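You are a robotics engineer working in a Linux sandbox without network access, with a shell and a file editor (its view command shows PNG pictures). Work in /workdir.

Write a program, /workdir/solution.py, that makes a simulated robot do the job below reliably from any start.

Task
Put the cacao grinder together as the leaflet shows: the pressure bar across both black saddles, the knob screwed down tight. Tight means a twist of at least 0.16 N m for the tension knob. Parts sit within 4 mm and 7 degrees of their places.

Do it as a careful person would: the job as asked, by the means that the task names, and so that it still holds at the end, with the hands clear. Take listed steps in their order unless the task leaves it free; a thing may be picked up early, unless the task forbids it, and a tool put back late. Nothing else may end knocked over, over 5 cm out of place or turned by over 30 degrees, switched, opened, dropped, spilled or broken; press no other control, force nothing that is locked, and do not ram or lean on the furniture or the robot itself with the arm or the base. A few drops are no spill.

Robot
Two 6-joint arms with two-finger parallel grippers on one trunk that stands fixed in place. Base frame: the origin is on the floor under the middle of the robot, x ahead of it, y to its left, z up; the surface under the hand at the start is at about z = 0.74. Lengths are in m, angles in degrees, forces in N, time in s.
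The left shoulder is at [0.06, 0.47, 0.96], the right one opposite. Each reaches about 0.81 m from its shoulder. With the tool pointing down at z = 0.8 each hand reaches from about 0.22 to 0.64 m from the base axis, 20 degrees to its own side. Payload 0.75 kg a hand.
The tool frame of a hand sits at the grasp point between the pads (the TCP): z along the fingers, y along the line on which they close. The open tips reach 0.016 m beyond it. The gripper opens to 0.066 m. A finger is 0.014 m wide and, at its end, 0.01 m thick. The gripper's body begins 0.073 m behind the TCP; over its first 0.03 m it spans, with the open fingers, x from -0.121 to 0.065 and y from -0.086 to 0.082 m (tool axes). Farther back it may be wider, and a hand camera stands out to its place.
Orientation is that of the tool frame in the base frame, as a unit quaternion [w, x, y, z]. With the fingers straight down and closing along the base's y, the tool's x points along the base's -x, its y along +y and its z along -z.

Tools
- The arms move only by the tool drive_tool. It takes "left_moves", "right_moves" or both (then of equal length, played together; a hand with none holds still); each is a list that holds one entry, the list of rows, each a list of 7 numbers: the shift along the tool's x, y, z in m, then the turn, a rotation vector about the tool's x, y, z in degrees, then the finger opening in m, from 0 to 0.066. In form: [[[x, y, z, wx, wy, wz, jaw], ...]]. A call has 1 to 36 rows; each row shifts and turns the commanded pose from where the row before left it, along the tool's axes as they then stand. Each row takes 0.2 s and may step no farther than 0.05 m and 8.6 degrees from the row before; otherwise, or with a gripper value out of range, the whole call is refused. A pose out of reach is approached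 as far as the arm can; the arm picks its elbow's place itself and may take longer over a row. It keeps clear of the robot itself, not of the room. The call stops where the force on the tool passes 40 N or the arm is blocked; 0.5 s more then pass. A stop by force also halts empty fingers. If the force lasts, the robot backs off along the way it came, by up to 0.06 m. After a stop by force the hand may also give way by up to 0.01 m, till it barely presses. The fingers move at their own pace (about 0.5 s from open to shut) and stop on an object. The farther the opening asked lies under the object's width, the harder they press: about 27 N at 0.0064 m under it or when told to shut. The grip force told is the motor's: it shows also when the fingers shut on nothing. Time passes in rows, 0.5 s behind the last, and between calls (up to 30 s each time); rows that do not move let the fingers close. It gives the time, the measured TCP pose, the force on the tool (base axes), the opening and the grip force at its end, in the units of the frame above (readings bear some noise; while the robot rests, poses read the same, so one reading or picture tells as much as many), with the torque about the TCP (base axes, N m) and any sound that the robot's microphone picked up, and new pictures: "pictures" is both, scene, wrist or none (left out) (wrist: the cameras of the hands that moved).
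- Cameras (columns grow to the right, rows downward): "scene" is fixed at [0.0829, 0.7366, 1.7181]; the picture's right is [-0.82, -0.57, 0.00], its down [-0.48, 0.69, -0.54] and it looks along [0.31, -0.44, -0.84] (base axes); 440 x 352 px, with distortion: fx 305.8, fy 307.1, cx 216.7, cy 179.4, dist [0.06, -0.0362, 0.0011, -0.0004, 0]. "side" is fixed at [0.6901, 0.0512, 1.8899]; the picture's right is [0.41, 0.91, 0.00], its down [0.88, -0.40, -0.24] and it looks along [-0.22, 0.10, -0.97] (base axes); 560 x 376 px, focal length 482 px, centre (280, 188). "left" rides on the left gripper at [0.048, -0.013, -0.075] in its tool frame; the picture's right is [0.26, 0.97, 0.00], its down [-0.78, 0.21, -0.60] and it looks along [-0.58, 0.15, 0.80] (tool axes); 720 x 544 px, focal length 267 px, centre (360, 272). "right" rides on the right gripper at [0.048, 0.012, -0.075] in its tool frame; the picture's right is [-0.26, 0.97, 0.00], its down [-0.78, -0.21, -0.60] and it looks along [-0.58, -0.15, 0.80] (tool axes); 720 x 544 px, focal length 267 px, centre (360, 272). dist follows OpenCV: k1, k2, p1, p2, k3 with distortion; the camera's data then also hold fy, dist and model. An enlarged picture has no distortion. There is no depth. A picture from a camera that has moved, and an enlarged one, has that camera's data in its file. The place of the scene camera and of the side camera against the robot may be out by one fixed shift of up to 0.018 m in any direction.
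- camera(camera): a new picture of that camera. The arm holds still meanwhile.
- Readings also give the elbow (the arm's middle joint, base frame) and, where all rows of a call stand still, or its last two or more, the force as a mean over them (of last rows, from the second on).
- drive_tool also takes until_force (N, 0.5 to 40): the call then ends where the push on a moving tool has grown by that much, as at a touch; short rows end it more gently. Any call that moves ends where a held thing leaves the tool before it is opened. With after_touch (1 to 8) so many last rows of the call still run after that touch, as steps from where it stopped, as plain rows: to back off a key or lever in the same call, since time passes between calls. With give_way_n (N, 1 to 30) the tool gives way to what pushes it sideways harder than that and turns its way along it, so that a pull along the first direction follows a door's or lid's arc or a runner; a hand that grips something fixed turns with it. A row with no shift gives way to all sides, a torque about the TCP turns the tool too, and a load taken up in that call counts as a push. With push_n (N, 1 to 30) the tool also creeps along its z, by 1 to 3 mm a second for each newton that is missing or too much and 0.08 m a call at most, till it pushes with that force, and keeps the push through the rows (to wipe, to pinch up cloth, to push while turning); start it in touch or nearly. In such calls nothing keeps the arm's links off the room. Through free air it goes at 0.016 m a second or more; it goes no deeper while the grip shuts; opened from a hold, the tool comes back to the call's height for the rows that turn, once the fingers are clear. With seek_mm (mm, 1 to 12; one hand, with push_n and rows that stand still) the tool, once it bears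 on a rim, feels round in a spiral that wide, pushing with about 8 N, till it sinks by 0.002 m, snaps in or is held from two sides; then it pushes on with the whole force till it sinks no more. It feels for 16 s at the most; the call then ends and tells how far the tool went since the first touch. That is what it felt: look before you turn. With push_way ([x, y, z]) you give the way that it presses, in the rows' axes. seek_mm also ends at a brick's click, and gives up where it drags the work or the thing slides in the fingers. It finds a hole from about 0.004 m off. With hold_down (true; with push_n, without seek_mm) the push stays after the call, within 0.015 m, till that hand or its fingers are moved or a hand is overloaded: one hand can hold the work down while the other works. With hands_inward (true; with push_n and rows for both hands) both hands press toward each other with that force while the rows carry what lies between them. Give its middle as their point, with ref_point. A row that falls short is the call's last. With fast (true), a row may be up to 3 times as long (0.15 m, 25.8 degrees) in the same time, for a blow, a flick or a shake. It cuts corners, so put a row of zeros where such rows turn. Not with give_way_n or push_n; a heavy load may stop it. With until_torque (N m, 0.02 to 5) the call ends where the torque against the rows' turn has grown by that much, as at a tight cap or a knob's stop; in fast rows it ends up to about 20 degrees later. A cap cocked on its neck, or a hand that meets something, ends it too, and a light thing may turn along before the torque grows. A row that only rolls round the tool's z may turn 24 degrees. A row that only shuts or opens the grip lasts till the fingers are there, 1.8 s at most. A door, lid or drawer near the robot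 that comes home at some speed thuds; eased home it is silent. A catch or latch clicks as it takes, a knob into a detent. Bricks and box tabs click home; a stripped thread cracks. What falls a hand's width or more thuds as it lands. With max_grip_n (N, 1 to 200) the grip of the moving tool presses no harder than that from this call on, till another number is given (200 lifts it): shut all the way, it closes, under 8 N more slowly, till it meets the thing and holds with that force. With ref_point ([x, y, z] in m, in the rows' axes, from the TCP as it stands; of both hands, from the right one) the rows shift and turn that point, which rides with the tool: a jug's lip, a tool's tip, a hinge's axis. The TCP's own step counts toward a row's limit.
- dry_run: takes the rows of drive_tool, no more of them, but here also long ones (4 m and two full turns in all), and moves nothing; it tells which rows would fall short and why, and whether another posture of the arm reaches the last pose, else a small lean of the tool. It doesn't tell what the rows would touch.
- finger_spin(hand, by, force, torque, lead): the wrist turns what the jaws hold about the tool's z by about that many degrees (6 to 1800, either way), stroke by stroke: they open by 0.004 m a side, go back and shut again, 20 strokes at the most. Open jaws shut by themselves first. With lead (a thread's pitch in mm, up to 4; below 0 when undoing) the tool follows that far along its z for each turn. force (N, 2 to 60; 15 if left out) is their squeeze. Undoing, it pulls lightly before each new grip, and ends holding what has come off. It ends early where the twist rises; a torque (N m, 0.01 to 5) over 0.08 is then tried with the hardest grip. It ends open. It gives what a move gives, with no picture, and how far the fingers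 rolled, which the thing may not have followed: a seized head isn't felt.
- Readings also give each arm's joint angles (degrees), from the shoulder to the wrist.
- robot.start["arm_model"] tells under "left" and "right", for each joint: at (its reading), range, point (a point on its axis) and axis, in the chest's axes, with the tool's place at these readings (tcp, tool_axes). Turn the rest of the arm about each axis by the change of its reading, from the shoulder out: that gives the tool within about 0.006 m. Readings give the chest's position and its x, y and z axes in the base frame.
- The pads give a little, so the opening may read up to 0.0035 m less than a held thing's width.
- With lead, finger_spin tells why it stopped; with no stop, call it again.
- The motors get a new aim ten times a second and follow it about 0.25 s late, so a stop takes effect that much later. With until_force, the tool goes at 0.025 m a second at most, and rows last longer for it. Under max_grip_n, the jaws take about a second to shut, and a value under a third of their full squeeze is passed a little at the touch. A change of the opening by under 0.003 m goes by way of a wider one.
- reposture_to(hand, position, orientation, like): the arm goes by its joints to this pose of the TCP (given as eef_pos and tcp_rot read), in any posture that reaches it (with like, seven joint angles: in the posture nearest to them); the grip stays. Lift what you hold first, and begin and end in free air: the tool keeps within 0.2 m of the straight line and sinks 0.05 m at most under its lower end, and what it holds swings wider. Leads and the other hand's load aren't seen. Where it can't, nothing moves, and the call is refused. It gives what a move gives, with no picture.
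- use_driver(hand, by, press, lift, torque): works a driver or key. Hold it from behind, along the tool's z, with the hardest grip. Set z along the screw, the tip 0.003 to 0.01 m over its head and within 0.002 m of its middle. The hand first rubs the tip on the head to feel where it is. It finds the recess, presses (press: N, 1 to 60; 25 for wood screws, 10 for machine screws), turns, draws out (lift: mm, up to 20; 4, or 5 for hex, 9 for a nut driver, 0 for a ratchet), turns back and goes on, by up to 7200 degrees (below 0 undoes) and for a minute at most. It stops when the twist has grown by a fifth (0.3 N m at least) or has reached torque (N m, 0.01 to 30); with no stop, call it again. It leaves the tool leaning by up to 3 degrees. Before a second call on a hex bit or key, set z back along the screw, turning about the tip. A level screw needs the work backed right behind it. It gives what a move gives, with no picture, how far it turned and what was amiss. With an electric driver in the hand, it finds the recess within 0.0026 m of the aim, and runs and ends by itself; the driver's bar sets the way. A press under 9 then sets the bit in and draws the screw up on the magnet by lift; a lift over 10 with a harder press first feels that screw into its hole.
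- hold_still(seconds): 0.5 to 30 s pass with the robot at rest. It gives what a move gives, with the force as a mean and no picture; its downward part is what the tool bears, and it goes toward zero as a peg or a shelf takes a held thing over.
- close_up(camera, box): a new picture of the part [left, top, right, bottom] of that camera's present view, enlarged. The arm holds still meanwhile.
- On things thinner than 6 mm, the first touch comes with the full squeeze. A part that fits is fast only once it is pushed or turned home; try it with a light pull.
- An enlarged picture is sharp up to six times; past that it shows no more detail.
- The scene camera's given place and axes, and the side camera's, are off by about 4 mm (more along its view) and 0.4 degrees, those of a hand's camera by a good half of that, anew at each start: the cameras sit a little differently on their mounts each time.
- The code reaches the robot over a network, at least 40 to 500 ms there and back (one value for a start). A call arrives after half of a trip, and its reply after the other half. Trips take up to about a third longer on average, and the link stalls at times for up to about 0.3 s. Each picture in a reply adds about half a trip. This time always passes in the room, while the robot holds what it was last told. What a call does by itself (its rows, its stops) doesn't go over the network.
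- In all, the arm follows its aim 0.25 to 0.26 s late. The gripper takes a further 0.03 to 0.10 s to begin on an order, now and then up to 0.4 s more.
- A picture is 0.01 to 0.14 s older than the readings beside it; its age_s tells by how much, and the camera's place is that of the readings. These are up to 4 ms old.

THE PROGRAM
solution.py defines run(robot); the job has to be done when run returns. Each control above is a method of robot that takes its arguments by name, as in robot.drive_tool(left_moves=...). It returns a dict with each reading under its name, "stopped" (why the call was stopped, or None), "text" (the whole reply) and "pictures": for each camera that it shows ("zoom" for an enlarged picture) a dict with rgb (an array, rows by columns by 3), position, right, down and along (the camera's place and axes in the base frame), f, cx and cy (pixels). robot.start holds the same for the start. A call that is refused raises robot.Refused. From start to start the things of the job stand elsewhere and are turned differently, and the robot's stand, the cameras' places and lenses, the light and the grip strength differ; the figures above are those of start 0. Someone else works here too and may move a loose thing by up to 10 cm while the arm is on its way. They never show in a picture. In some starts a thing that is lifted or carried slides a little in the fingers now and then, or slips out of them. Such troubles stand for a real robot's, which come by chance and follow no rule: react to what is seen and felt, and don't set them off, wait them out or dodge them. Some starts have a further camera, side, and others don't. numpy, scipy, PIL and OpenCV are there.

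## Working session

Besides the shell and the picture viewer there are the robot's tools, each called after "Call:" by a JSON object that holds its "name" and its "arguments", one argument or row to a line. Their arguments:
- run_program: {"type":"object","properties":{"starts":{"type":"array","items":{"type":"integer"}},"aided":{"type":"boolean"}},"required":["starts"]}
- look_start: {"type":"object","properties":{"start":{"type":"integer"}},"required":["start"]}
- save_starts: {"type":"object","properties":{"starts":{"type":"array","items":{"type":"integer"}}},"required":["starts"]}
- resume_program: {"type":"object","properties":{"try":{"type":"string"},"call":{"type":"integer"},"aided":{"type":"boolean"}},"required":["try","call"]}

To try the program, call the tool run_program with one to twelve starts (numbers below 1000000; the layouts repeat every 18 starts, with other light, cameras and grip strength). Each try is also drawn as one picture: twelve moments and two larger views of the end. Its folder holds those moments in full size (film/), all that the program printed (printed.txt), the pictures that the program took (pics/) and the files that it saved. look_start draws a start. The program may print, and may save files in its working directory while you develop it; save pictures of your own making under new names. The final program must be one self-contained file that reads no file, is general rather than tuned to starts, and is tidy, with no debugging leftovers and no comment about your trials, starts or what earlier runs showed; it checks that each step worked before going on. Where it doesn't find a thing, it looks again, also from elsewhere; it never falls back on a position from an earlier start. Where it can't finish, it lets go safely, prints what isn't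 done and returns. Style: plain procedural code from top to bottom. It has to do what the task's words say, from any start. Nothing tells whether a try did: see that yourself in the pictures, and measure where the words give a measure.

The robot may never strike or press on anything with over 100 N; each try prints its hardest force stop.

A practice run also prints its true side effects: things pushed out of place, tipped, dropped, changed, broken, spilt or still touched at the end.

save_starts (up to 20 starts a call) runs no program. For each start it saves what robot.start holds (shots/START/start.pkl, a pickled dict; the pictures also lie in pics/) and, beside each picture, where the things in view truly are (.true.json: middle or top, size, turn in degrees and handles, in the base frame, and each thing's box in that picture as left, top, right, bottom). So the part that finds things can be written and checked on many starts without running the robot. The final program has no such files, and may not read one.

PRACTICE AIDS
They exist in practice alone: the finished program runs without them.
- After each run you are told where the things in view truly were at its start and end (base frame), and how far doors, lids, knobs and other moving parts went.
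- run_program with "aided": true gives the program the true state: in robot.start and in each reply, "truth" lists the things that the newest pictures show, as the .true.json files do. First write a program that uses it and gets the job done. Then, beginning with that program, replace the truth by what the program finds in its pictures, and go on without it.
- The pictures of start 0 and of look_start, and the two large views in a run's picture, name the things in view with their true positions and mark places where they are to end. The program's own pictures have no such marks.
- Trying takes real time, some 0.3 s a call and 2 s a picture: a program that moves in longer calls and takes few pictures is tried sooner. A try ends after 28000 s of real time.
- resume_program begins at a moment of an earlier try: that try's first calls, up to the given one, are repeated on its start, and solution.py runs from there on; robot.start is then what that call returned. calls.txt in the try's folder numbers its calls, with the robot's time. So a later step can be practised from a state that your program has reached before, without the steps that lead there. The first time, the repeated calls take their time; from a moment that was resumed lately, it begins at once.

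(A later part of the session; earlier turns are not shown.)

```bash
cd /workdir && cat src/p8_act.py
```

```text
# ---------------------------------------------------------------- moving about

HOVER = 0.05
ROUND = ("drum", "ring", "seat", "spring", "knob")


def heights_to_joints(arm, T, heights):
    path = [joints_for(arm, shift(z=height) @ T) for height in heights]
    return [q for q in path if q is not None]


def climb(arm, T):
    """Poses in steps straight up from T, drawn in toward the shoulder where that is out of reach."""
    inward = unit((SHOULDER * [1, arm["side"], 1] - T[:3, 3]) * [1, 1, 0])
    poses = [T]
    while poses[-1][2, 3] < 1.15:
        options = np.array([frame(p=0.02 * UP + pull * inward) @ poses[-1] for pull in np.arange(0, 0.04, 0.002)])
        good = within_limits(rough_joints(arm, options))
        if not good.any():
            break
        poses.append(options[good.argmax()])
    return poses


def carried_points(arm):
    points = hand_points(round(max(arm["jaw"], arm["opening"]) / MM))
    if arm["held"]:
        points = np.vstack([points, np.float32(carry(arm["hold"], part_points(arm["held"]["name"])))])
    return points


def line_clearance(arm, room, a, b):
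    """The clearance of the hand, its load and the forearm while the joints go straight from a to b."""
    q = np.linspace(a, b, int(np.abs(a - b) @ [1, 1, 1, 0.4, 0.4, 0.2]) + 2)
    poses = np.array([shift(z=-0.01) @ tool_pose(arm, angles, np.zeros(6)) for angles in q])
    if not within_limits(q[1:-1]).all():
        return 0
    return min(clearance_at(room, poses, carried_points(arm)).min(), forearm_clearance(room, arm, poses, q).min())


def ready_joints(arm):
    return solve(arm["side"], frame(DOWN, (0.3, 0.47 * arm["side"], 1.1)))


def route(arm, room, T):
    """Joint angles that lead up from where the hand is, across above everything, and down to T; None if there are none."""
    ends = [climb(arm, tool_pose(arm)), climb(arm, T)]
    joints = [[joints_for(arm, pose) for pose in poses] for poses in ends]
    if any(q is None for q in joints[0] + joints[1]):
        return None
    free = [clearance_at(room, shift(z=-0.01) @ np.array(poses), carried_points(arm)) for poses in ends]
    for needed, detour in itertools.product((20, 12, 5), (False, True)):
        for height in np.arange(0.78, 1.17, 0.03):
            i, j = (next((k for k, pose in enumerate(poses) if pose[2, 3] >= height and room_at[k] >= needed), len(poses) - 1)
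                    for poses, room_at in zip(ends, free))
            corners = [joints[0][i], joints[1][j]]
            if detour:
                corners.insert(1, np.r_[np.mean(corners, 0)[0], ready_joints(arm)[1:5], np.mean(corners, 0)[5]])
            if all(line_clearance(arm, room, a, b) >= needed for a, b in zip(corners, corners[1:])):
                return joints[0][1:i + 1] + corners[1:] + joints[1][:j + 1][::-1]
    return None


def travel(arm, things, T):
    """Takes the hand to T and lets it come to rest. Tells whether it got there."""
    now = tool_pose(arm)
    if gap(shift(z=T[2, 3] - now[2, 3]) @ now, T) < (3 * MM, 3) and gap(now, T)[1] < 3:
        path = heights_to_joints(arm, T, np.linspace(now[2, 3] - T[2, 3], 0, 4)[1:])
    else:
        path = route(arm, make_room(things, [arm["held"]]), T)
    if not path or not follow(arm, path, 0.6 if arm["load"] > 0.3 else 1.0, rest=1):
        return False
    order(arm, arm["aim"])
    return True


def park(arms, things, but=None):
    """Takes the arms out of each other's way."""
    for arm in arms:
        if arm is not but and np.abs(arm["q"] - ready_joints(arm)).max() > 8:
            travel(arm, things, tool_pose(arm, ready_joints(arm)))


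def move_vertically(arm, T, pace=0.4, rest=0, free=True):
    """Takes the hand to T, which lies above or below it."""
    drop = tool_pose(arm)[2, 3] - T[2, 3]
    heights = np.linspace(drop, 0, int(abs(drop) / 0.015) + 3)
    path = heights_to_joints(arm, T, heights)
    if arm["load"] == MASSES["drum"]:
        places = (T @ arm["hold"])[:3, 3] + np.outer(heights, UP)
        path = (heavy_path(arm, upright(tool_pose(arm) @ arm["hold"], 0), places, arm["hold"]) or [path])[0]
    return follow(arm, path[1:], pace, rest, free)


def set_jaw(arm, opening):
    arm["jaw"] = float(np.clip(opening, 0, OPEN))
    send(arm, [], rest=2)


# ---------------------------------------------------------------- looking closely

def enlarged(arm, box):
    """A view of this part of the hand camera's picture, taken again while the arm still creeps."""
    for _ in range(3):
        picture = arm["robot"].close_up(camera=arm["hand"], box=[round(float(side)) for side in box])["pictures"]["zoom"]
        read, before = make_view(picture)["pose"] @ inv(arm["told eye"]), chain(arm["side"], arm["q"])[-1]
        arm["q"] = sharpened(arm, arm["q"], read, 0.2)
        if gap(read, before)[0] < 1 * MM:
            break
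    return hand_view(arm, picture)


def take_picture(arm, points=None):
    """A view from where the hand rests, enlarged around the points if there are any."""
    size = np.array(arm["lens"]["rgb"].shape[1::-1])
    box = np.r_[0, 0, size]
    if points is not None:
        pixels = project({**arm["lens"], "pose": tool_pose(arm) @ camera_mount(arm)}, points).clip(0, size)
        half = size / 2 * np.clip(((np.ptp(pixels, axis=0) + 40) / size).max(), 1 / 6, 1)
        centre = np.clip((pixels.min(0) + pixels.max(0)) / 2, half, size - half)
        box = np.r_[centre - half, centre + half]
    return enlarged(arm, box)


def corners_of(thing):
    return carry(thing["pose"], thing["shape"]["corners"])


def refit(thing, views, things, prior, reach):
    """The best pose near the thing's supposed one, and the share of its edges found there."""
    scene, blockers = placed([thing]), placed(all_but(things, thing))
    starts = [np.eye(4)] + [slide for _, slide in slide_search(views[0], scene, 2 * reach, blockers)]
    motion, share, _ = max((fit(views, scene, prior, reach, blockers, start) for start in starts), key=lambda found: found[1])
    return motion @ thing["pose"], share


def check_lying(thing, views, things):
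    """Corrects the pose of a loose thing. Gives the pose in which this camera sees it, or None."""
    board = named(things, "board")[0]
    share, seen = fit_lying(thing["shape"], thing["pose"], views, board, placed(all_but(things, thing)), 5 * MM)
    if share < enough(thing):
        return None
    put_at(thing, seen, board)
    centre = carry(seen, thing["shape"]["middle"])
    sight, off = centre - views[0]["pose"][:3, 3], centre[2] - middle(thing)[2]
    along_sight = sight / sight[2] * (np.clip(off, -1.5 * MM, 0) - off)
    return frame(p=along_sight + off * UP) @ thing["pose"]


def check_hold(arm, views, things):
    """Corrects how the part sits between the pads, where it may have slid or swung. Tells whether it is seen there."""
    thing, tool = arm["held"], views[0]["tool"]
    needed = 0.4 if thing["name"] == "runner" else enough(thing)
    prior, best = spread((2, 0.4, 2), (1.5, 1.5 if thing["name"] == "knob" else 5, 1.5), tool[:3, :3]), (None, 0.0)
    for swung, reach in ((0, 2.5), (0, 6), (12, 4), (-12, 4), (24, 4), (-24, 4), (36, 4), (-36, 4)):
        thing["pose"] = tool @ nudge(np.radians([0, 0, 0, 0, swung, 0]), PAD) @ arm["hold"]
        pose, share = refit(thing, views, things, prior, reach * MM)
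        best = (pose, share) if share > best[1] + (0.08 if swung else 0.04) else best
        if best[1] > enough(thing) + 0.2:
            break
    if best[1] > needed:
        arm["hold"] = inv(tool) @ best[0]
    thing["pose"] = tool @ arm["hold"]
    return best[1] > needed


def riders_of(carrier, things):
    """The carrier and the parts that are seated on it."""
    kinds = {"base": STEPS, "cradle": ("runner", "saddle", "scraper")}.get(carrier["name"], ())
    return [carrier] + [thing for thing in named(things, *kinds) if thing.get("seated")]


def check_carrier(carrier, views, things):
    """Corrects the pose of the base or the cradle, with all that sits on it. Tells whether it is seen."""
    firm = [carrier] + named(riders_of(carrier, things)[1:], "drum")
    scene, blockers, starts = placed(firm), placed(all_but(things, *firm)), [np.eye(4)]
    prior = spread((2, 2, 0.6), (0.15, 0.15, 1)) if carrier["name"] == "base" else spread((2, 2, 0.6), (0.5, 0.5, 3))
    for yaw in (0,) if carrier["name"] == "base" else (0, 4, -4):
        turned = carrier["pose"] @ turn(z=yaw) @ inv(carrier["pose"])
        starts += [slide @ turned for _, slide in slide_search(views[0], [(shape, turned @ T) for shape, T in scene], 8 * MM, blockers)]
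    motion, share, _ = max((fit(views, scene, prior, 3 * MM, blockers, start) for start in starts), key=lambda found: found[1])
    if share > 0.4:
        for thing in riders_of(carrier, things):
            thing["pose"] = motion @ thing["pose"]
    return share > 0.4


def look_at(arms, things, point, radius, earlier=()):
    """A wide and an enlarged view of the surroundings of the point, from another side than the earlier views."""
    turns = np.array([frame(rot(z=heading) @ rot(y=-tilt) @ DOWN @ rot(z=spin)) for heading in range(-90, 91, 30)
                      for tilt in (0, 15, 30, 45) for spin in range(0, 360, 60)])
    sights, room, options = turns[:, :3, :3] @ unit(np.array([-0.22, 0, 1])), make_room(things), []
    around = point + 0.5 * radius * np.array([X, -X, Y, -Y, 0 * X])
    for arm, distance in itertools.product(arms, (0.17, 0.24, 0.31)):
        tools = turns.copy()
        tools[:, :3, 3] = point - distance * sights - turns[:, :3, :3] @ arm["eye"][:3, 3]
        q = rough_joints(arm, tools)
        costs = strain(q) + 4 * (1 + sights[:, 2]) + np.abs(np.nan_to_num(q) - arm["q"]).max(1) / 150
        costs += 15 * abs(distance - 0.12 - 1.5 * radius)
        for view in earlier:
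            costs += 12 * np.maximum(sights @ unit(point - view["pose"][:3, 3]) - 0.85, 0)
        for i in np.argsort(costs)[:np.isfinite(costs).sum()][:40]:
            if clearance_at(room, tools[i:i + 1], hand_points(66))[0] >= 20:
                view = {**arm["lens"], "pose": tools[i] @ arm["eye"], "blockers": []}
                taller = [thing for thing in all_but(things) if not covered(point, [thing])]
                options.append((costs[i] - 6 * shows(view, around, taller).mean(), arm, tools[i]))
    for _, arm, tool in sorted(options, key=lambda option: option[0])[:4]:
        park(arms, things, but=arm)
        arm["jaw"] = arm["jaw"] if arm["held"] else OPEN
        if travel(arm, things, tool):
            return [take_picture(arm), take_picture(arm, point + radius * np.vstack([np.eye(3), -np.eye(2, 3)]))]
    return []


# ---------------------------------------------------------------- picking and placing

def locate(arm, thing, things):
    """The pose in which the hand's camera sees the loose thing, or None. A runner may have rolled on a little."""
    seen = check_lying(thing, [take_picture(arm, corners_of(thing))], things)
    if seen is None and thing["name"] == "runner":
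        way, board = np.cross(thing["pose"][:3, 2], UP), named(things, "board")[0]
        views = [take_picture(arm, np.vstack([corners_of(thing) + 0.06 * way, corners_of(thing) - 0.06 * way]))]
        share, T = max((fit_lying(thing["shape"], frame(p=rolled * way) @ thing["pose"], views, board,
                                  placed(all_but(things, thing)), 4 * MM) for rolled in np.arange(-0.06, 0.061, 0.008)),
                       key=lambda found: found[0])
        if share > enough(thing) + 0.08:
            put_at(thing, T, board)
            seen = check_lying(thing, [take_picture(arm, corners_of(thing))], things)
    return seen


def holds(arm):
    """Whether the fingers still stand as far apart as when they took the part."""
    return arm["opening"] > 0.55 * arm["width"]


def let_go(arm):
    arm["held"] = None
    set_jaw(arm, arm["width"] + SPARE)
    if arm["load"] > 0.3:
        arm["habit"] = arm["unladen habit"]
    arm["load"] = 0.0


def reach_down(arm, tool):
    """Lowers the open hand to this pose, from above again if it doesn't get there closely. Tells whether it is down."""
    for _ in range(3):
        move_vertically(arm, shift(z=0.016) @ tool)
        if offset(arm, tool, PAD)[2] < -0.026 and push(arm) > 12:
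            return False
        settle(arm, shift(z=0.016) @ tool, PAD, 1.5 * MM, 4 * MM, 2)
        move_vertically(arm, shift(z=1.5 * MM) @ tool, 0.15, free=False)
        aside, bears = settle(arm, tool, PAD, 1.0 * MM, 0.8 * MM), push(arm) > 16
        if bears:
            sync(arm, arm["q"])
        if aside < (3 if bears else 2) * MM and offset(arm, tool, PAD)[2] > -(4.5 if bears else 2) * MM:
            break
    return offset(arm, tool, PAD)[2] > -6 * MM


def grasp(arm):
    """Shuts the fingers gently, so that they don't flick the part away, and then firmly."""
    arm["jaw"] = 0.0
    send(arm, [], rest=3, max_grip_n=6)
    send(arm, [], rest=2, max_grip_n=200)


def pick_up(plan, things):
    """Takes the thing as planned. Gives what went wrong, or None."""
    arm, thing = plan["arm"], plan["thing"]
    thing["pose"], arm["width"] = plan["from"], plan["width"]
    room = make_room(things, [thing])
    lift = lift_to_clear(room, thing["name"], thing["pose"])
    hover = climb(arm, thing["pose"] @ plan["grip"])[:int(max(HOVER, lift + 0.02) / 0.02 + 1.5)][-1]
    roomy = clearance_at(make_room(things), [hover], hand_points(66))[0] >= 5
    arm["jaw"] = OPEN if roomy else min(OPEN, plan["width"] + SPARE)
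    if not travel(arm, things, hover):
        return "no way"
    seen = locate(arm, thing, things)
    if seen is None:
        return "not there"
    if thing["name"] in ROUND + ("runner",) and thing["name"] != "knob":
        seen = seen @ turn(z=rotvec(inv(seen) @ plan["from"])[2])
    tool, planned = seen @ plan["grip"], plan["from"] @ plan["grip"]
    arm["jaw"] = min(OPEN, plan["width"] + SPARE)
    distance, angle = gap(tool @ frame(p=PAD), planned @ frame(p=PAD))
    tight = clearance_at(room, [thing["pose"] @ plan["grip"]], hand_points(round(arm["jaw"] / MM)))[0] < 3
    if (angle > 6 or distance > (4 * MM if tight or thing["name"] == "drum" else 0.07)) and not plan.get("insist"):
        return "lies otherwise"
    if not within_limits(rough_joints(arm, tool)):
        return "lies otherwise"
    if distance > 4 * MM:
        hover = frame(p=(tool - planned)[:3, 3]) @ hover
        move_vertically(arm, hover)
    down = reach_down(arm, shift(z=-0.4 * MM) @ tool)
    grip = inv(seen) @ tool_pose(arm)
    if down:
        grasp(arm)
    if not holds(arm) or arm["opening"] > plan["width"] + 3 * MM:
        thing["failed grips"] = thing.get("failed grips", []) + [tool]
        let_go(arm)
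        move_vertically(arm, hover, rest=3)
        return "missed"
    thing["failed grips"] = []
    square_on = frame(swing(grip[:3, 1], plan["grip"][:3, 1]) @ grip[:3, :3])
    square_on[:3, 3] = carry(grip, PAD) - square_on[:3, :3] @ PAD
    square_on = square_on @ shift(y=(plan["grip"][:3, 3] - square_on[:3, 3]) @ square_on[:3, 1])
    arm["hold"], arm["held"], arm["load"] = inv(square_on), thing, MASSES.get(thing["name"], 0.02)
    arm["taken from"], arm["unladen habit"] = thing["pose"], arm["habit"]
    if thing["name"] != "drum":
        move_vertically(arm, shift(z=hover[2, 3] - tool[2, 3]) @ tool, 0.25)
    return None if holds(arm) else "slipped"


def above(arm, target, height):
    """The tool's pose that holds the part this high above the target.

    A round part keeps its present turn. A saddle keeps out from the cradle's hub till its legs are past it."""
    if arm["held"]["name"] in ROUND:
        target = target @ turn(z=rotvec(inv(target) @ tool_pose(arm) @ arm["hold"])[2])
    out = np.interp(height, (0.02, 0.028), (0.6 * MM, 3 * MM)) if arm["held"]["name"] == "saddle" else 0
    return frame(p=height * UP + out * arm["outward"]) @ target @ inv(arm["hold"])


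def height_above(arm, target, point):
    return -offset(arm, above(arm, target, 0), point)[2]


def lower(arm, target, point, lag=np.inf):
    """Lowers the held part toward the target in short steps, till it is there or catches. Gives the height left.

    High above the target it counts as caught as soon as it lags this far behind."""
    heights, habit, halts = [np.inf, height_above(arm, target, point)], arm["habit"], 0
    while True:
        aim = max(heights[-1] - 9 * MM, 0)
        through = move_vertically(arm, above(arm, target, aim), 0.12)
        heights.append(height_above(arm, target, point))
        there = heights[-1] < (3 if aim == 0 else 1.2) * MM
        halts = halts + 1 if heights[-2] - heights[-1] < 2 * MM or heights[-3] - heights[-1] < 9 * MM else 0
        caught = halts > (0 if push(arm) > 8.5 else 2) or aim > 0.018 and heights[-1] - aim > lag
        if not through or there or caught:
            arm["habit"] = habit
            return heights[-1]


def feel_in(arm):
    """Lets the held part feel for its hole with a light push, and pushes it home."""
    down = read_pose(arm, arm["reply"])[:3, :3].T @ -UP
    take_readings(arm, arm["robot"].drive_tool(**{arm["hand"] + "_moves": [[[0.0] * 6 + [arm["jaw"]]] * 2]},
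                                               push_n=8, seek_mm=4, push_way=down.tolist()))
    sync(arm, arm["q"])


def astray(arm, target, point):
    return norm(offset(arm, above(arm, target, 0), point)[:2])


def work_in(arm, target, point, lift):
    """Lowers the held part onto its seat from this high. Where it catches, it is aimed anew or feels its way."""
    height = lower(arm, target, point)
    if height > lift - 0.012 and astray(arm, target, point) > 1.5 * MM:
        move_vertically(arm, above(arm, target, height + 5 * MM), 0.15)
        settle(arm, above(arm, target, height + 3 * MM), point, 0.7 * MM, 2 * MM, yaw=2)
        height = lower(arm, target, point)
    while height > 3 * MM and holds(arm):
        feel_in(arm)
        if not 3 * MM < height_above(arm, target, point) < height - 4 * MM or astray(arm, target, point) > 10 * MM:
            break
        height = lower(arm, target, point)


def is_home(plan, things, target, point):
    """Whether the held part has gone down into its seat, and not beside it. The cradle may have turned to take it in."""
    arm, carrier = plan["arm"], seats(plan["thing"]["name"], things)[1]
    if height_above(arm, target, point) > 4 * MM:
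        return False
    on_carrier = inv(carrier["pose"]) @ target
    if astray(arm, target, point) > 5 * MM and carrier["name"] == "cradle":
        check_carrier(carrier, [take_picture(arm)], things)
    return astray(arm, carrier["pose"] @ on_carrier, point) < 6 * MM


def lowest_point(arm, target):
    """The middle of the held part's underside at the target, in the tool's frame."""
    shape = arm["held"]["shape"]
    return carry(arm["hold"] @ inv(target), np.r_[carry(target, shape["middle"])[:2], carry(target, shape["corners"])[:, 2].min()])


def bring_over(plan, things):
    """Carries the held part to just above its target and checks both. Gives what went wrong, or None."""
    arm, thing = plan["arm"], plan["thing"]
    room, arm["outward"] = make_room(things, [thing]), np.zeros(3)
    plan["lift"] = lift_to_clear(room, thing["name"], plan["to"])
    if thing["name"] == "knob" and plan["final"]:
        plan["to"] = plan["to"] @ turn(z=sweep(arm, room, plan["to"], plan["to"] @ inv(arm["hold"]))[0])
    if thing["name"] == "drum":
        start = tool_pose(arm) @ arm["hold"]
        found = heavy_path(arm, start, drum_places(room, start, plan["to"]), arm["hold"])
        there = found and follow(arm, found[0], 0.6, rest=3)
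    else:
        there = travel(arm, things, shift(z=plan["lift"] + 0.012) @ plan["to"] @ inv(arm["hold"]))
    thing["pose"] = tool_pose(arm) @ arm["hold"]
    if not holds(arm):
        return "slipped"
    if not there:
        return "not carried"
    views = [take_picture(arm, np.vstack([corners_of(thing), corners_of(thing) - 0.03 * UP]))]
    if not check_hold(arm, views, things) and plan["final"] and thing["name"] != "drum":
        return "askew in the hand"
    if not plan["final"] or thing["name"] == "drum":
        return None
    carrier = seats(thing["name"], things)[1]
    on_carrier = inv(carrier["pose"]) @ plan["to"]
    if not check_carrier(carrier, views + [take_picture(arm)], things):
        return "seat not there"
    plan["to"] = carrier["pose"] @ on_carrier
    if carrier["name"] == "cradle":
        arm["outward"] = unit((plan["to"] - carrier["pose"])[:3, 3] * [1, 1, 0])
    tool, points = plan["to"] @ inv(arm["hold"]), hand_points(round(arm["opening"] / MM))
    if joints_for(arm, tool) is None or clearance_at(make_room(things, [thing]), [shift(z=3 * MM) @ tool], points)[0] < 0:
        return "askew in the hand"
    return None


def put_down(plan, things):
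    """Carries the held part to its target and lowers it there. Gives what went wrong, or None.

    A runner would swing between the pads if it were pushed, so it is lifted and aimed a little differently instead."""
    arm, thing = plan["arm"], plan["thing"]
    wary = plan["final"] and thing["name"] == "runner"
    for inward, lag in ((0.7, 3.2), (1.5, 3.5), (0, 4), (0.7, 5), (2.2, 6), (-0.7, 7)) if wary else [(0, np.inf)] * 4:
        trouble = bring_over(plan, things)
        if trouble:
            return trouble
        target = frame(p=-inward * MM * arm["outward"]) @ plan["to"]
        point = lowest_point(arm, target)
        for height in (6 * MM, MM):
            move_vertically(arm, above(arm, target, plan["lift"] + height), 0.15)
        if plan["final"]:
            settle(arm, above(arm, target, plan["lift"] + MM), point, 0.7 * MM, 3 * MM, yaw=8 if thing["name"] in ROUND else 1)
        if wary or not plan["final"]:
            home = lower(arm, target, point, lag * MM) < 12 * MM
        elif thing["name"] == "knob":
            home = lower(arm, target, point) < 6 * MM and start_thread(arm, target, things)
        else:
            work_in(arm, target, point, plan["lift"])
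            home = is_home(plan, things, target, point)
        thing["pose"] = tool_pose(arm) @ arm["hold"]
        if not holds(arm):
            return "slipped"
        if home:
            thing["pose"] = above(arm, target, -plan["drop"]) @ arm["hold"]
            return None
    return "stuck"


def withdraw(arm, height):
    """Lets go, and lifts the hand away."""
    let_go(arm)
    move_vertically(arm, climb(arm, tool_pose(arm))[:int(height / 0.02 + 1.9)][-1])
    set_jaw(arm, OPEN)


def lay_down(arm, arms, things):
    """Puts the held part on a free place of the board, or failing that where it came from."""
    thing = arm["held"]
    room, target = make_room(things, [thing]), arm["taken from"]
    if thing["name"] != "drum":
        places, lay = free_places(arms, room, named(things, "board")[0], thing["name"])
        grip = {"pose": inv(arm["hold"])[None], "width": np.array([arm["width"]])}
        costs, twins = hold_costs([arm], room, thing["name"], grip, places, 0.03)
        if np.isfinite(costs).any():
            best = (costs[:, 0, 0] + lay).argmin()
            target = places[best] @ symmetries(thing["name"])[twins[best, 0, 0]]
    if put_down({"arm": arm, "thing": thing, "to": target, "final": False, "drop": 0}, things) and holds(arm):
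        held = tool_pose(arm) @ arm["hold"]
        beneath = shift(z=TABLE - carry(held, thing["shape"]["corners"])[:, 2].min()) @ held
        arm["outward"] = np.zeros(3)
        lower(arm, beneath, lowest_point(arm, beneath))
        thing["pose"] = tool_pose(arm) @ arm["hold"]
    withdraw(arm, HOVER)


def pull_base(arms, things, tool, way):
    """Takes the shaft low down and draws the base along the board."""
    arm, base = arms[0], named(things, "base")[0]
    park(arms, things, but=arm)
    arm["jaw"], arm["width"], grip = OPEN, 0.0176, inv(base["pose"]) @ tool
    if not travel(arm, things, shift(z=0.04) @ tool) or not check_carrier(base, [take_picture(arm)], things):
        return
    arm["jaw"], tool = 0.034, base["pose"] @ grip
    move_vertically(arm, tool)
    settle(arm, tool, PAD, 1.5 * MM, 2 * MM, 3)
    set_jaw(arm, 0)
    for _ in range(6):
        done = (tool_pose(arm) - tool)[:3, 3] @ way / (way @ way)
        path = [joints_for(arm, frame(p=share * way + 5 * MM * UP) @ tool) for share in np.arange(done + 0.1, 1.2, 0.1)]
        if done > 0.9 or not holds(arm) or any(q is None for q in path):
            break
        follow(arm, path, 0.1, free=False)
    base["pose"] = frame(p=(tool_pose(arm) - tool)[:3, 3] * [1, 1, 0]) @ base["pose"]
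    sync(arm, arm["q"])
    set_jaw(arm, OPEN)
    move_vertically(arm, shift(z=0.04) @ tool_pose(arm))


# ---------------------------------------------------------------- the knob

PITCH, THREAD_START, THREAD_END = 1.25 * MM, 208 * MM, 201 * MM
TIGHT = 0.3  # N m above the wrist's friction: about twice the least that counts as tight


def screwed(shaft, angle):
    """The motion that follows the shaft's thread by this angle; below 0 it screws down."""
    return shaft @ shift(z=PITCH * angle / 360) @ turn(z=angle) @ inv(shaft)


def sweep(arm, room, shaft, tool):
    """The first and the last angle of the longest stroke that the hand can make round the shaft from this pose.

    A slanting hand is swung round by the whole arm, which keeps to its path only with a well bent elbow."""
    angles = np.arange(360, -361, -6)
    poses = np.array([shaft @ turn(z=angle) @ inv(shaft) @ tool for angle in angles])
    q = rough_joints(arm, poses)
    good = np.maximum(strain(q), strain(rough_joints(arm, shift(z=0.022) @ poses))) < 2
    good &= (q[:, 2] > 38) | (tool[2, 2] < -0.995)
    good[good] = good.any() and clearance_at(room, poses[good], hand_points(66)) >= 3
    joined = good[:-1] & good[1:] & (np.abs(np.diff(q, axis=0)).max(1) < 15)
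    ends = np.flatnonzero(np.diff(np.r_[0, joined, 0])).reshape(-1, 2)
    return angles[ends[np.diff(ends).argmax()]] if len(ends) else (0, 0)


def stroke(arm, shaft, tool, start, end, **options):
    """Takes the hand along the thread from one angle to another. Tells whether it got through."""
    angles = np.linspace(start, end, int((start - end) / 7.5) + 2)[1:]
    path = [joints_for(arm, screwed(shaft, angle) @ tool) for angle in angles]
    return follow(arm, [q for q in path if q is not None], free=False, **options)


def twist(arm):
    return arm["reply"][arm["hand"] + "_torque"][2]


def start_thread(arm, target, things):
    """Presses the held knob on the shaft's tip and turns it. Tells by a light pull whether the thread has taken it."""
    shaft, tool = named(things, "base")[0]["pose"], above(arm, target, -7 * MM)
    move_vertically(arm, tool, 0.1, free=False)
    first, last = sweep(arm, make_room(things, [arm["held"]]), shaft, tool)
    stroke(arm, shaft, tool, 0, np.clip(last - first + 12, -300, -12), until_torque=0.3)
    pressed = tool_pose(arm)
    for pull in np.arange(5, 18, 4) * MM:
        move_vertically(arm, shift(z=pull) @ pressed, 0.15, free=False)
        risen = (tool_pose(arm) - pressed)[2, 3]
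        if risen > 7 * MM or pull - risen > 8 * MM:
            break
    if risen < 7 * MM:
        sync(arm, arm["q"])
    return risen < 7 * MM


def turn_knob(arm, shaft, tool, span, idle_twists):
    """Grips the knob and turns it by up to span degrees, in short steps once it resists. Tells whether it is tight."""
    set_jaw(arm, 0)
    if not holds(arm) or stroke(arm, shaft, tool, 0, -span, until_torque=0.12):
        idle_twists.append(twist(arm))
        return False
    reached, twists = (rotvec(tool_pose(arm) @ inv(tool))[2] - 10) % 360 - 350, [0.0]
    for angle in np.arange(reached, max(reached - 60, -span), -2):
        stroke(arm, shaft, tool, angle, angle - 2)
        twists.append(twist(arm))
        if min(twists[-2:]) > np.clip(np.median(idle_twists), 0.05, 0.3) + TIGHT:
            return True
    return False


def screw_down(arms, arm, knob, things):
    """Screws the started knob down stroke by stroke. Gives what went wrong, or None."""
    base, room = named(things, "base")[0], make_room(things, [knob])
    grips = [shift(z=0.019) @ turn(y=tilt) @ frame(DOWN) @ shift(z=-0.008) for tilt in (0, 10, -10, 20, -20, 30, -30, 40, -40)]
    tight, height, idle_twists = False, THREAD_START, [twist(arm)]
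    for _ in range(40):
        yaw = rotvec(upright(inv(base["pose"]) @ tool_pose(arm) @ arm["hold"], 0))[2]
        knob["pose"] = base["pose"] @ shift(z=max(height - 0.5 * MM, THREAD_END)) @ turn(z=yaw)
        withdraw(arm, 0.02)
        options = [(*sweep(each, room, base["pose"], knob["pose"] @ grip), each, grip) for each in arms for grip in grips]
        first, last, arm, grip = max(options, key=lambda option: min(option[0] - option[1], 130))
        tool, arm["width"], arm["jaw"] = knob["pose"] @ turn(z=first) @ grip, GRIPS["knob"][0][2] * MM, OPEN
        park(arms, things, but=arm)
        if not travel(arm, things, shift(z=0.022) @ tool):
            return "no way"
        pose, share = refit(knob, [take_picture(arm, corners_of(knob))], things, spread(2, (1.5, 1.5, 20)), 3 * MM)
        pose = pose if share > enough(knob) else knob["pose"]
        tool = shift(z=(pose - knob["pose"])[2, 3]) @ tool
        knob["pose"], height, arm["hold"] = pose, (inv(base["pose"]) @ pose)[2, 3], inv(tool) @ pose
        if tight:
            return None if height < THREAD_END + 2.5 * MM else "jammed"
        move_vertically(arm, tool, 0.15, free=False)
        settle(arm, tool, np.array([0, 0, 0.008]), 1.0 * MM, 2 * MM, 3, 3)
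        pressed = shift(z=-5 * MM * (height > THREAD_START - 0.7 * MM)) @ tool
        tight = turn_knob(arm, base["pose"], pressed, min(first - last, 330), idle_twists)
        if not holds(arm):
            break
    trouble = "not tight" if holds(arm) else "not there"
    withdraw(arm, HOVER)
    return trouble
```

```bash
cd /workdir && cat src/p4_arm.py
```

```text
# ---------------------------------------------------------------- the arms
# An arm's "errors" are what its readings don't tell: six joint offsets, six gives under gravity, and the shift and
# turn of its foot and of its camera's mount. "eye" is the camera's nominal pose in the tool frame.

SHOULDER = np.array([0.06, 0.47, 0.96])
UPPER_ARM, FOREARM, HAND = np.array([0.05958, 0.0, 0.30005]), 0.3, 0.19977
LOWEST = np.array([-170, -100, 20, -170, 10, -172])
HIGHEST = np.array([170, 69, 172, 170, 119, 172])
FRICTION, FRICTION_GROWTH = np.array([0.25, 0.7, 0.45, 0.25, 0.28, 0.36]), np.array([0, 0.06, 0, 0, 0, 0])
SAG, SCATTER = np.array([0, 0.18, 0.1, 0.5, 0.3, 0]), np.array([0.04, 0.1, 0.12, 0.1, 0.12, 0.1])
LOAD_SAG, SHOULDER_LIFT = np.array([0, 0.16, 0.14, 0.5, 0.25, 0.3]), 10.4
MASS_CENTRES = np.array([(0.02, 0, 0.2, 1), (0.1, 0, 0, 1), (0.25, 0, 0, 1), (0.045, 0, 0, 1), (-0.012, 0, -0.11, 1),
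                         (0, 0, 0.02, 1)])
DOWN = np.diag([-1.0, 1.0, -1.0])
OPEN = 0.066
USUAL_ERRORS = np.r_[np.zeros(6), 0, -0.01, 0.1, 0.3, 0, -0.2, np.zeros(12)]
ERROR_SPREADS = np.r_[1, 1, 1, 3, 2, 2, 0.01, 0.06, 0.1, 0.3, 0.3, 0.3, [5 * MM] * 3, 0.007, 0.007, 0.001,
                      [0.4 * MM] * 3, [0.006] * 3]


def chain(side, q):
    """The frames of the six joints, each turning about its own z, y, y, x, y, x; the tool's frame comes last."""
    steps = (frame(rot(z=-side * q[0]), SHOULDER * [1, side, 1]), turn(y=q[1]), frame(rot(y=q[2] - 90), UPPER_ARM),
             turn(x=-side * q[3]), frame(rot(y=q[4]), (FOREARM, 0, 0)), turn(x=-side * q[5]),
             frame(rot(y=90), (HAND, 0, 0)))
    return list(itertools.accumulate(steps, np.matmul))


def joint_axes(side, frames):
    return np.array([T[:3, k] * (1 if k == 1 else -side) for T, k in zip(frames, (2, 1, 1, 0, 1, 0))])


def jacobian(side, q, point):
    """How the point (m) and the tool's turn (degrees) change with each degree of each joint."""
    frames = chain(side, q)[:6]
    axes = joint_axes(side, frames)
    return np.hstack([np.radians(np.cross(axes, point - np.array(frames)[:, :3, 3])), axes]).T


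def gravity_torque(arm, q):
    frames = np.array(chain(arm["side"], q))
    links, masses = np.array([1, 2, 3, 4, 6, 6]), np.array([0.8, 0.32, 0.41, 0.12, 0.62, arm["load"]])
    centres = np.einsum("mij,mj->mi", frames[links, :3], MASS_CENTRES)
    levers = centres[:, None] - frames[:6, :3, 3]
    axes = joint_axes(arm["side"], frames)
    return -9.81 * masses @ ((axes[:, 0] * levers[..., 1] - axes[:, 1] * levers[..., 0]) * (np.arange(6) <= links[:, None]))


def foot(arm):
    return nudge(arm["errors"][12:18], SHOULDER * [1, arm["side"], 1])


def tool_pose(arm, q=None, torque=None):
    """Where the tool truly is at these readings."""
    q = arm["q"] if q is None else q
    torque = gravity_torque(arm, q) if torque is None else torque
    return foot(arm) @ chain(arm["side"], q + arm["errors"][:6] + arm["errors"][6:12] * torque)[-1]


def camera_mount(arm):
    return arm["eye"] @ nudge(arm["errors"][18:], np.zeros(3))


def solve(side, poses):
    """The true joint angles, elbow up, for each tool pose; not a number where it is out of reach."""
    R = poses[..., :3, :3]
    x, y, z = np.moveaxis(poses[..., :3, 3] - HAND * R[..., 2] - SHOULDER * [1, side, 1], -1, 0)
    heading, out, upper = np.arctan2(y, x), np.hypot(x, y), norm(UPPER_ARM)
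    cosine = (upper ** 2 + out ** 2 + z ** 2 - FOREARM ** 2) / (2 * upper * np.hypot(out, z))
    rise = np.arctan2(z, out) + np.arccos(np.where(np.abs(cosine) < 1, cosine, np.nan))
    dip = -np.arctan2(z - upper * np.sin(rise), out - upper * np.cos(rise))
    along = np.stack([np.cos(heading) * np.cos(dip), np.sin(heading) * np.cos(dip), -np.sin(dip)], -1)
    across = np.stack([-np.sin(heading), np.cos(heading), 0 * heading], -1)
    M = np.stack([along, across, np.cross(along, across)], -2) @ R
    shoulder = np.arctan2(UPPER_ARM[2], UPPER_ARM[0]) - rise
    return np.degrees(np.stack([-side * heading, shoulder, dip + np.pi / 2 - shoulder,
                                -side * np.arctan2(M[..., 1, 2], -M[..., 2, 2]), np.arccos(M[..., 0, 2].clip(-1, 1)),
                                -side * np.arctan2(M[..., 0, 1], -M[..., 0, 0])], -1))


def within_limits(q):
    bracket_at_forearm = (np.abs(q[..., 5]) > 120) & (q[..., 4] > 104)
    return ((q > LOWEST) & (q < HIGHEST)).all(-1) & ~bracket_at_forearm


def rough_joints(arm, poses):
    """The readings for each tool pose, leaving out the give."""
    return solve(arm["side"], inv(foot(arm)) @ poses) - arm["errors"][:6]


def joints_for(arm, T):
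    """The readings at which the tool truly is at T, or None."""
    q = rough_joints(arm, T)
    return None if np.isnan(q).any() else q - arm["errors"][6:12] * gravity_torque(arm, q)


def read_pose(arm, reply):
    w, x, y, z = reply[arm["hand"] + "_tcp_rot"]
    return frame(Rotation.from_quat([x, y, z, w]).as_matrix(), reply[arm["hand"] + "_eef_pos"])


def sharpened(arm, q, read, doubt):
    """Joint angles, known to within doubt degrees, made to agree with a reading of the tool's pose."""
    reckoned = chain(arm["side"], q)[-1]
    miss = np.r_[read[:3, 3] - reckoned[:3, 3], rotvec(read @ inv(reckoned))]
    weight = np.repeat([1 / (0.1 * MM), 1 / 0.04], 3)
    slopes = np.vstack([jacobian(arm["side"], q, read[:3, 3]) * weight[:, None], np.eye(6) / doubt])
    return q + np.linalg.lstsq(slopes, np.r_[miss * weight, np.zeros(6)], rcond=None)[0]


def take_readings(arm, reply):
    q = np.delete(np.array(reply[arm["hand"] + "_joint angles"], float), 2)
    arm["reply"], arm["opening"] = reply, reply[arm["hand"] + "_gripper_width"]
    arm["q"] = sharpened(arm, q, read_pose(arm, reply), 0.035)


def make_arm(robot, hand):
    arm = {"robot": robot, "hand": hand, "side": 1 if hand == "left" else -1, "errors": USUAL_ERRORS, "load": 0.0,
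           "jaw": OPEN, "held": None, "way": np.zeros(6), "habit": np.zeros((3, 6)),
           "lens": make_view(robot.start["pictures"][hand])}
    take_readings(arm, robot.start)
    arm["aim"], arm["command"] = arm["q"], chain(arm["side"], arm["q"])[-1]
    arm["eye"] = arm["told eye"] = inv(arm["command"]) @ arm["lens"]["pose"]
    return arm


def send(arm, aims, pace=1.0, rest=0, **options):
    """Runs the motors' aim through these joint angles. Tells whether it got through without a stop."""
    poses, last = [], arm["aim"]
    for aim in aims:
        count = 1
        while True:
            steps = [chain(arm["side"], q)[-1] for q in np.linspace(last, aim, count + 1)]
            longest = max(max(np.array(gap(a, b)) / [0.045, 8.0]) for a, b in zip(steps, steps[1:])) / pace
            if longest <= 1:
                break
            count = max(count + 1, int(count * longest))
        poses, last = poses + steps[1:], aim
    poses += [poses[-1] if poses else arm["command"]] * max(rest, not poses)
    moves = [inv(a) @ b for a, b in zip([arm["command"]] + poses, poses)]
    rows = [[float(x) for x in (*move[:3, 3], *rotvec(move), arm["jaw"])] for move in moves]
    arm["aim"], arm["command"] = last, poses[-1]
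    for first in range(0, len(rows), 36):
        take_readings(arm, arm["robot"].drive_tool(**{arm["hand"] + "_moves": [rows[first:first + 36]]}, **options))
        if arm["reply"]["stopped"]:
            sync(arm, arm["q"])
            return False
    return True


def order(arm, aim):
    """Gives the motors their aim by an absolute order, after which the robot's commanded pose is known exactly."""
    T = chain(arm["side"], aim)[-1]
    x, y, z, w = Rotation.from_matrix(T[:3, :3]).as_quat().tolist()
    try:
        take_readings(arm, arm["robot"].reposture_to(hand=arm["hand"], position=T[:3, 3].tolist(), orientation=[w, x, y, z],
                                                     like=np.insert(aim, 2, 0).tolist()))
        arm["aim"], arm["command"] = aim, T
    except arm["robot"].Refused:
        pass


def sync(arm, q):
    """Goes to these joint angles from a commanded pose that isn't known, as after a stop."""
    arm["aim"], arm["command"], arm["way"] = arm["q"], chain(arm["side"], arm["q"])[-1], np.zeros(6)
    order(arm, q + lead(arm, q, 0))


def lead(arm, q, way):
    """How far the motors' aim must lie from q for each joint to get there, moving this way (0: at rest)."""
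    torque = gravity_torque(arm, q)
    sag = SAG * torque + (LOAD_SAG * (torque - gravity_torque({**arm, "load": 0.0}, q)) if arm["load"] > 0.05 else 0)
    habit = arm["habit"][1] + np.where(way > 0, way * arm["habit"][2], -way * arm["habit"][0])
    return way * (FRICTION + FRICTION_GROWTH * np.abs(torque)) - sag + habit


def overloaded(arm, q):
    """Whether the shoulder can only hold or lower the arm here, but not raise it."""
    return gravity_torque(arm, q)[1] > SHOULDER_LIFT


def learn(arm, before):
    """Improves the lead by how far from their aim the joints have come to rest, or have stayed stuck."""
    surprise = np.clip(arm["aim"] - arm["q"] - lead(arm, arm["q"], arm["way"]), -0.6, 0.6)
    surprise *= ((arm["q"] - before) * arm["way"] > 0.2) | (surprise * arm["way"] > 0)
    arm["habit"] = arm["habit"] + surprise * np.array([0.45 * (arm["way"] < 0), [0.15] * 6, 0.45 * (arm["way"] > 0)])


def follow(arm, path, pace=1.0, rest=0, free=True, **options):
    """Moves the joints through these readings, leading each by its friction."""
    aims, before, last = [], arm["q"], arm["q"]
    for q in path:
        arm["way"] = np.where(np.abs(q - last) > 0.05, np.sign(q - last), 0)
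        aims.append(q + lead(arm, q, arm["way"]))
        before, last = last, q
    through = send(arm, aims, pace, rest, **options)
    if through and free:
        learn(arm, before)
    return through


def offset(arm, T, point):
    """The shift of this point of the tool, and the turn, that would take the tool to T."""
    now = tool_pose(arm)
    return np.r_[carry(T, point) - carry(now, point), rotvec(T @ inv(now))]


def correct(arm, miss, point, tolerance):
    """Makes up for the miss in one go, with the joints that do it most surely; the others stay stuck in their friction."""
    slopes = jacobian(arm["side"], arm["q"], carry(tool_pose(arm), point)) / tolerance[:, None]
    best, heavy = (np.inf, np.zeros(6)), overloaded(arm, arm["q"])
    for used in itertools.product((0, 1), repeat=6):
        step = np.linalg.solve((slopes * used).T @ (slopes * used) + np.eye(6), (slopes * used).T @ (miss / tolerance))
        turning_back = np.sign(step) != arm["way"]
        scatter = used * SCATTER * (1 + 0.7 * turning_back)
        cost = norm(miss / tolerance - slopes @ step) ** 2 + norm(slopes * scatter) ** 2
        if any(used) and not (heavy and step[1] < 0) and cost < best[0]:
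            best = cost, step
    step = best[1]
    way = np.sign(step.round(6))
    fresh = arm["q"] + step + lead(arm, arm["q"], way * 0.9)
    aim = np.where((way == arm["way"]) & (way != 0), arm["aim"] + step, fresh)
    arm["way"] = way
    return send(arm, np.linspace(arm["aim"], aim, 3)[1:])


def push(arm):
    """How hard the hand pushes down; the joints' friction alone accounts for up to about 8 N."""
    return arm["reply"][arm["hand"] + "_wrist_force"][2] + 9.81 * arm["load"]


def settle(arm, T, point, within=0.5 * MM, height=1.5 * MM, tries=6, yaw=0.7):
    """Corrects by the readings until this point of the tool is where T puts it, or bears on something.

    Gives the distance left."""
    tolerance = np.array([within, within, height, 1.0, 1.0, yaw]) * 0.5
    for _ in range(tries):
        miss = offset(arm, T, point)
        if norm(miss / tolerance) < 2.2 or miss[2] < 0 and push(arm) > 16 or not correct(arm, miss, point, tolerance):
            break
    return norm(offset(arm, T, point)[:2])
```

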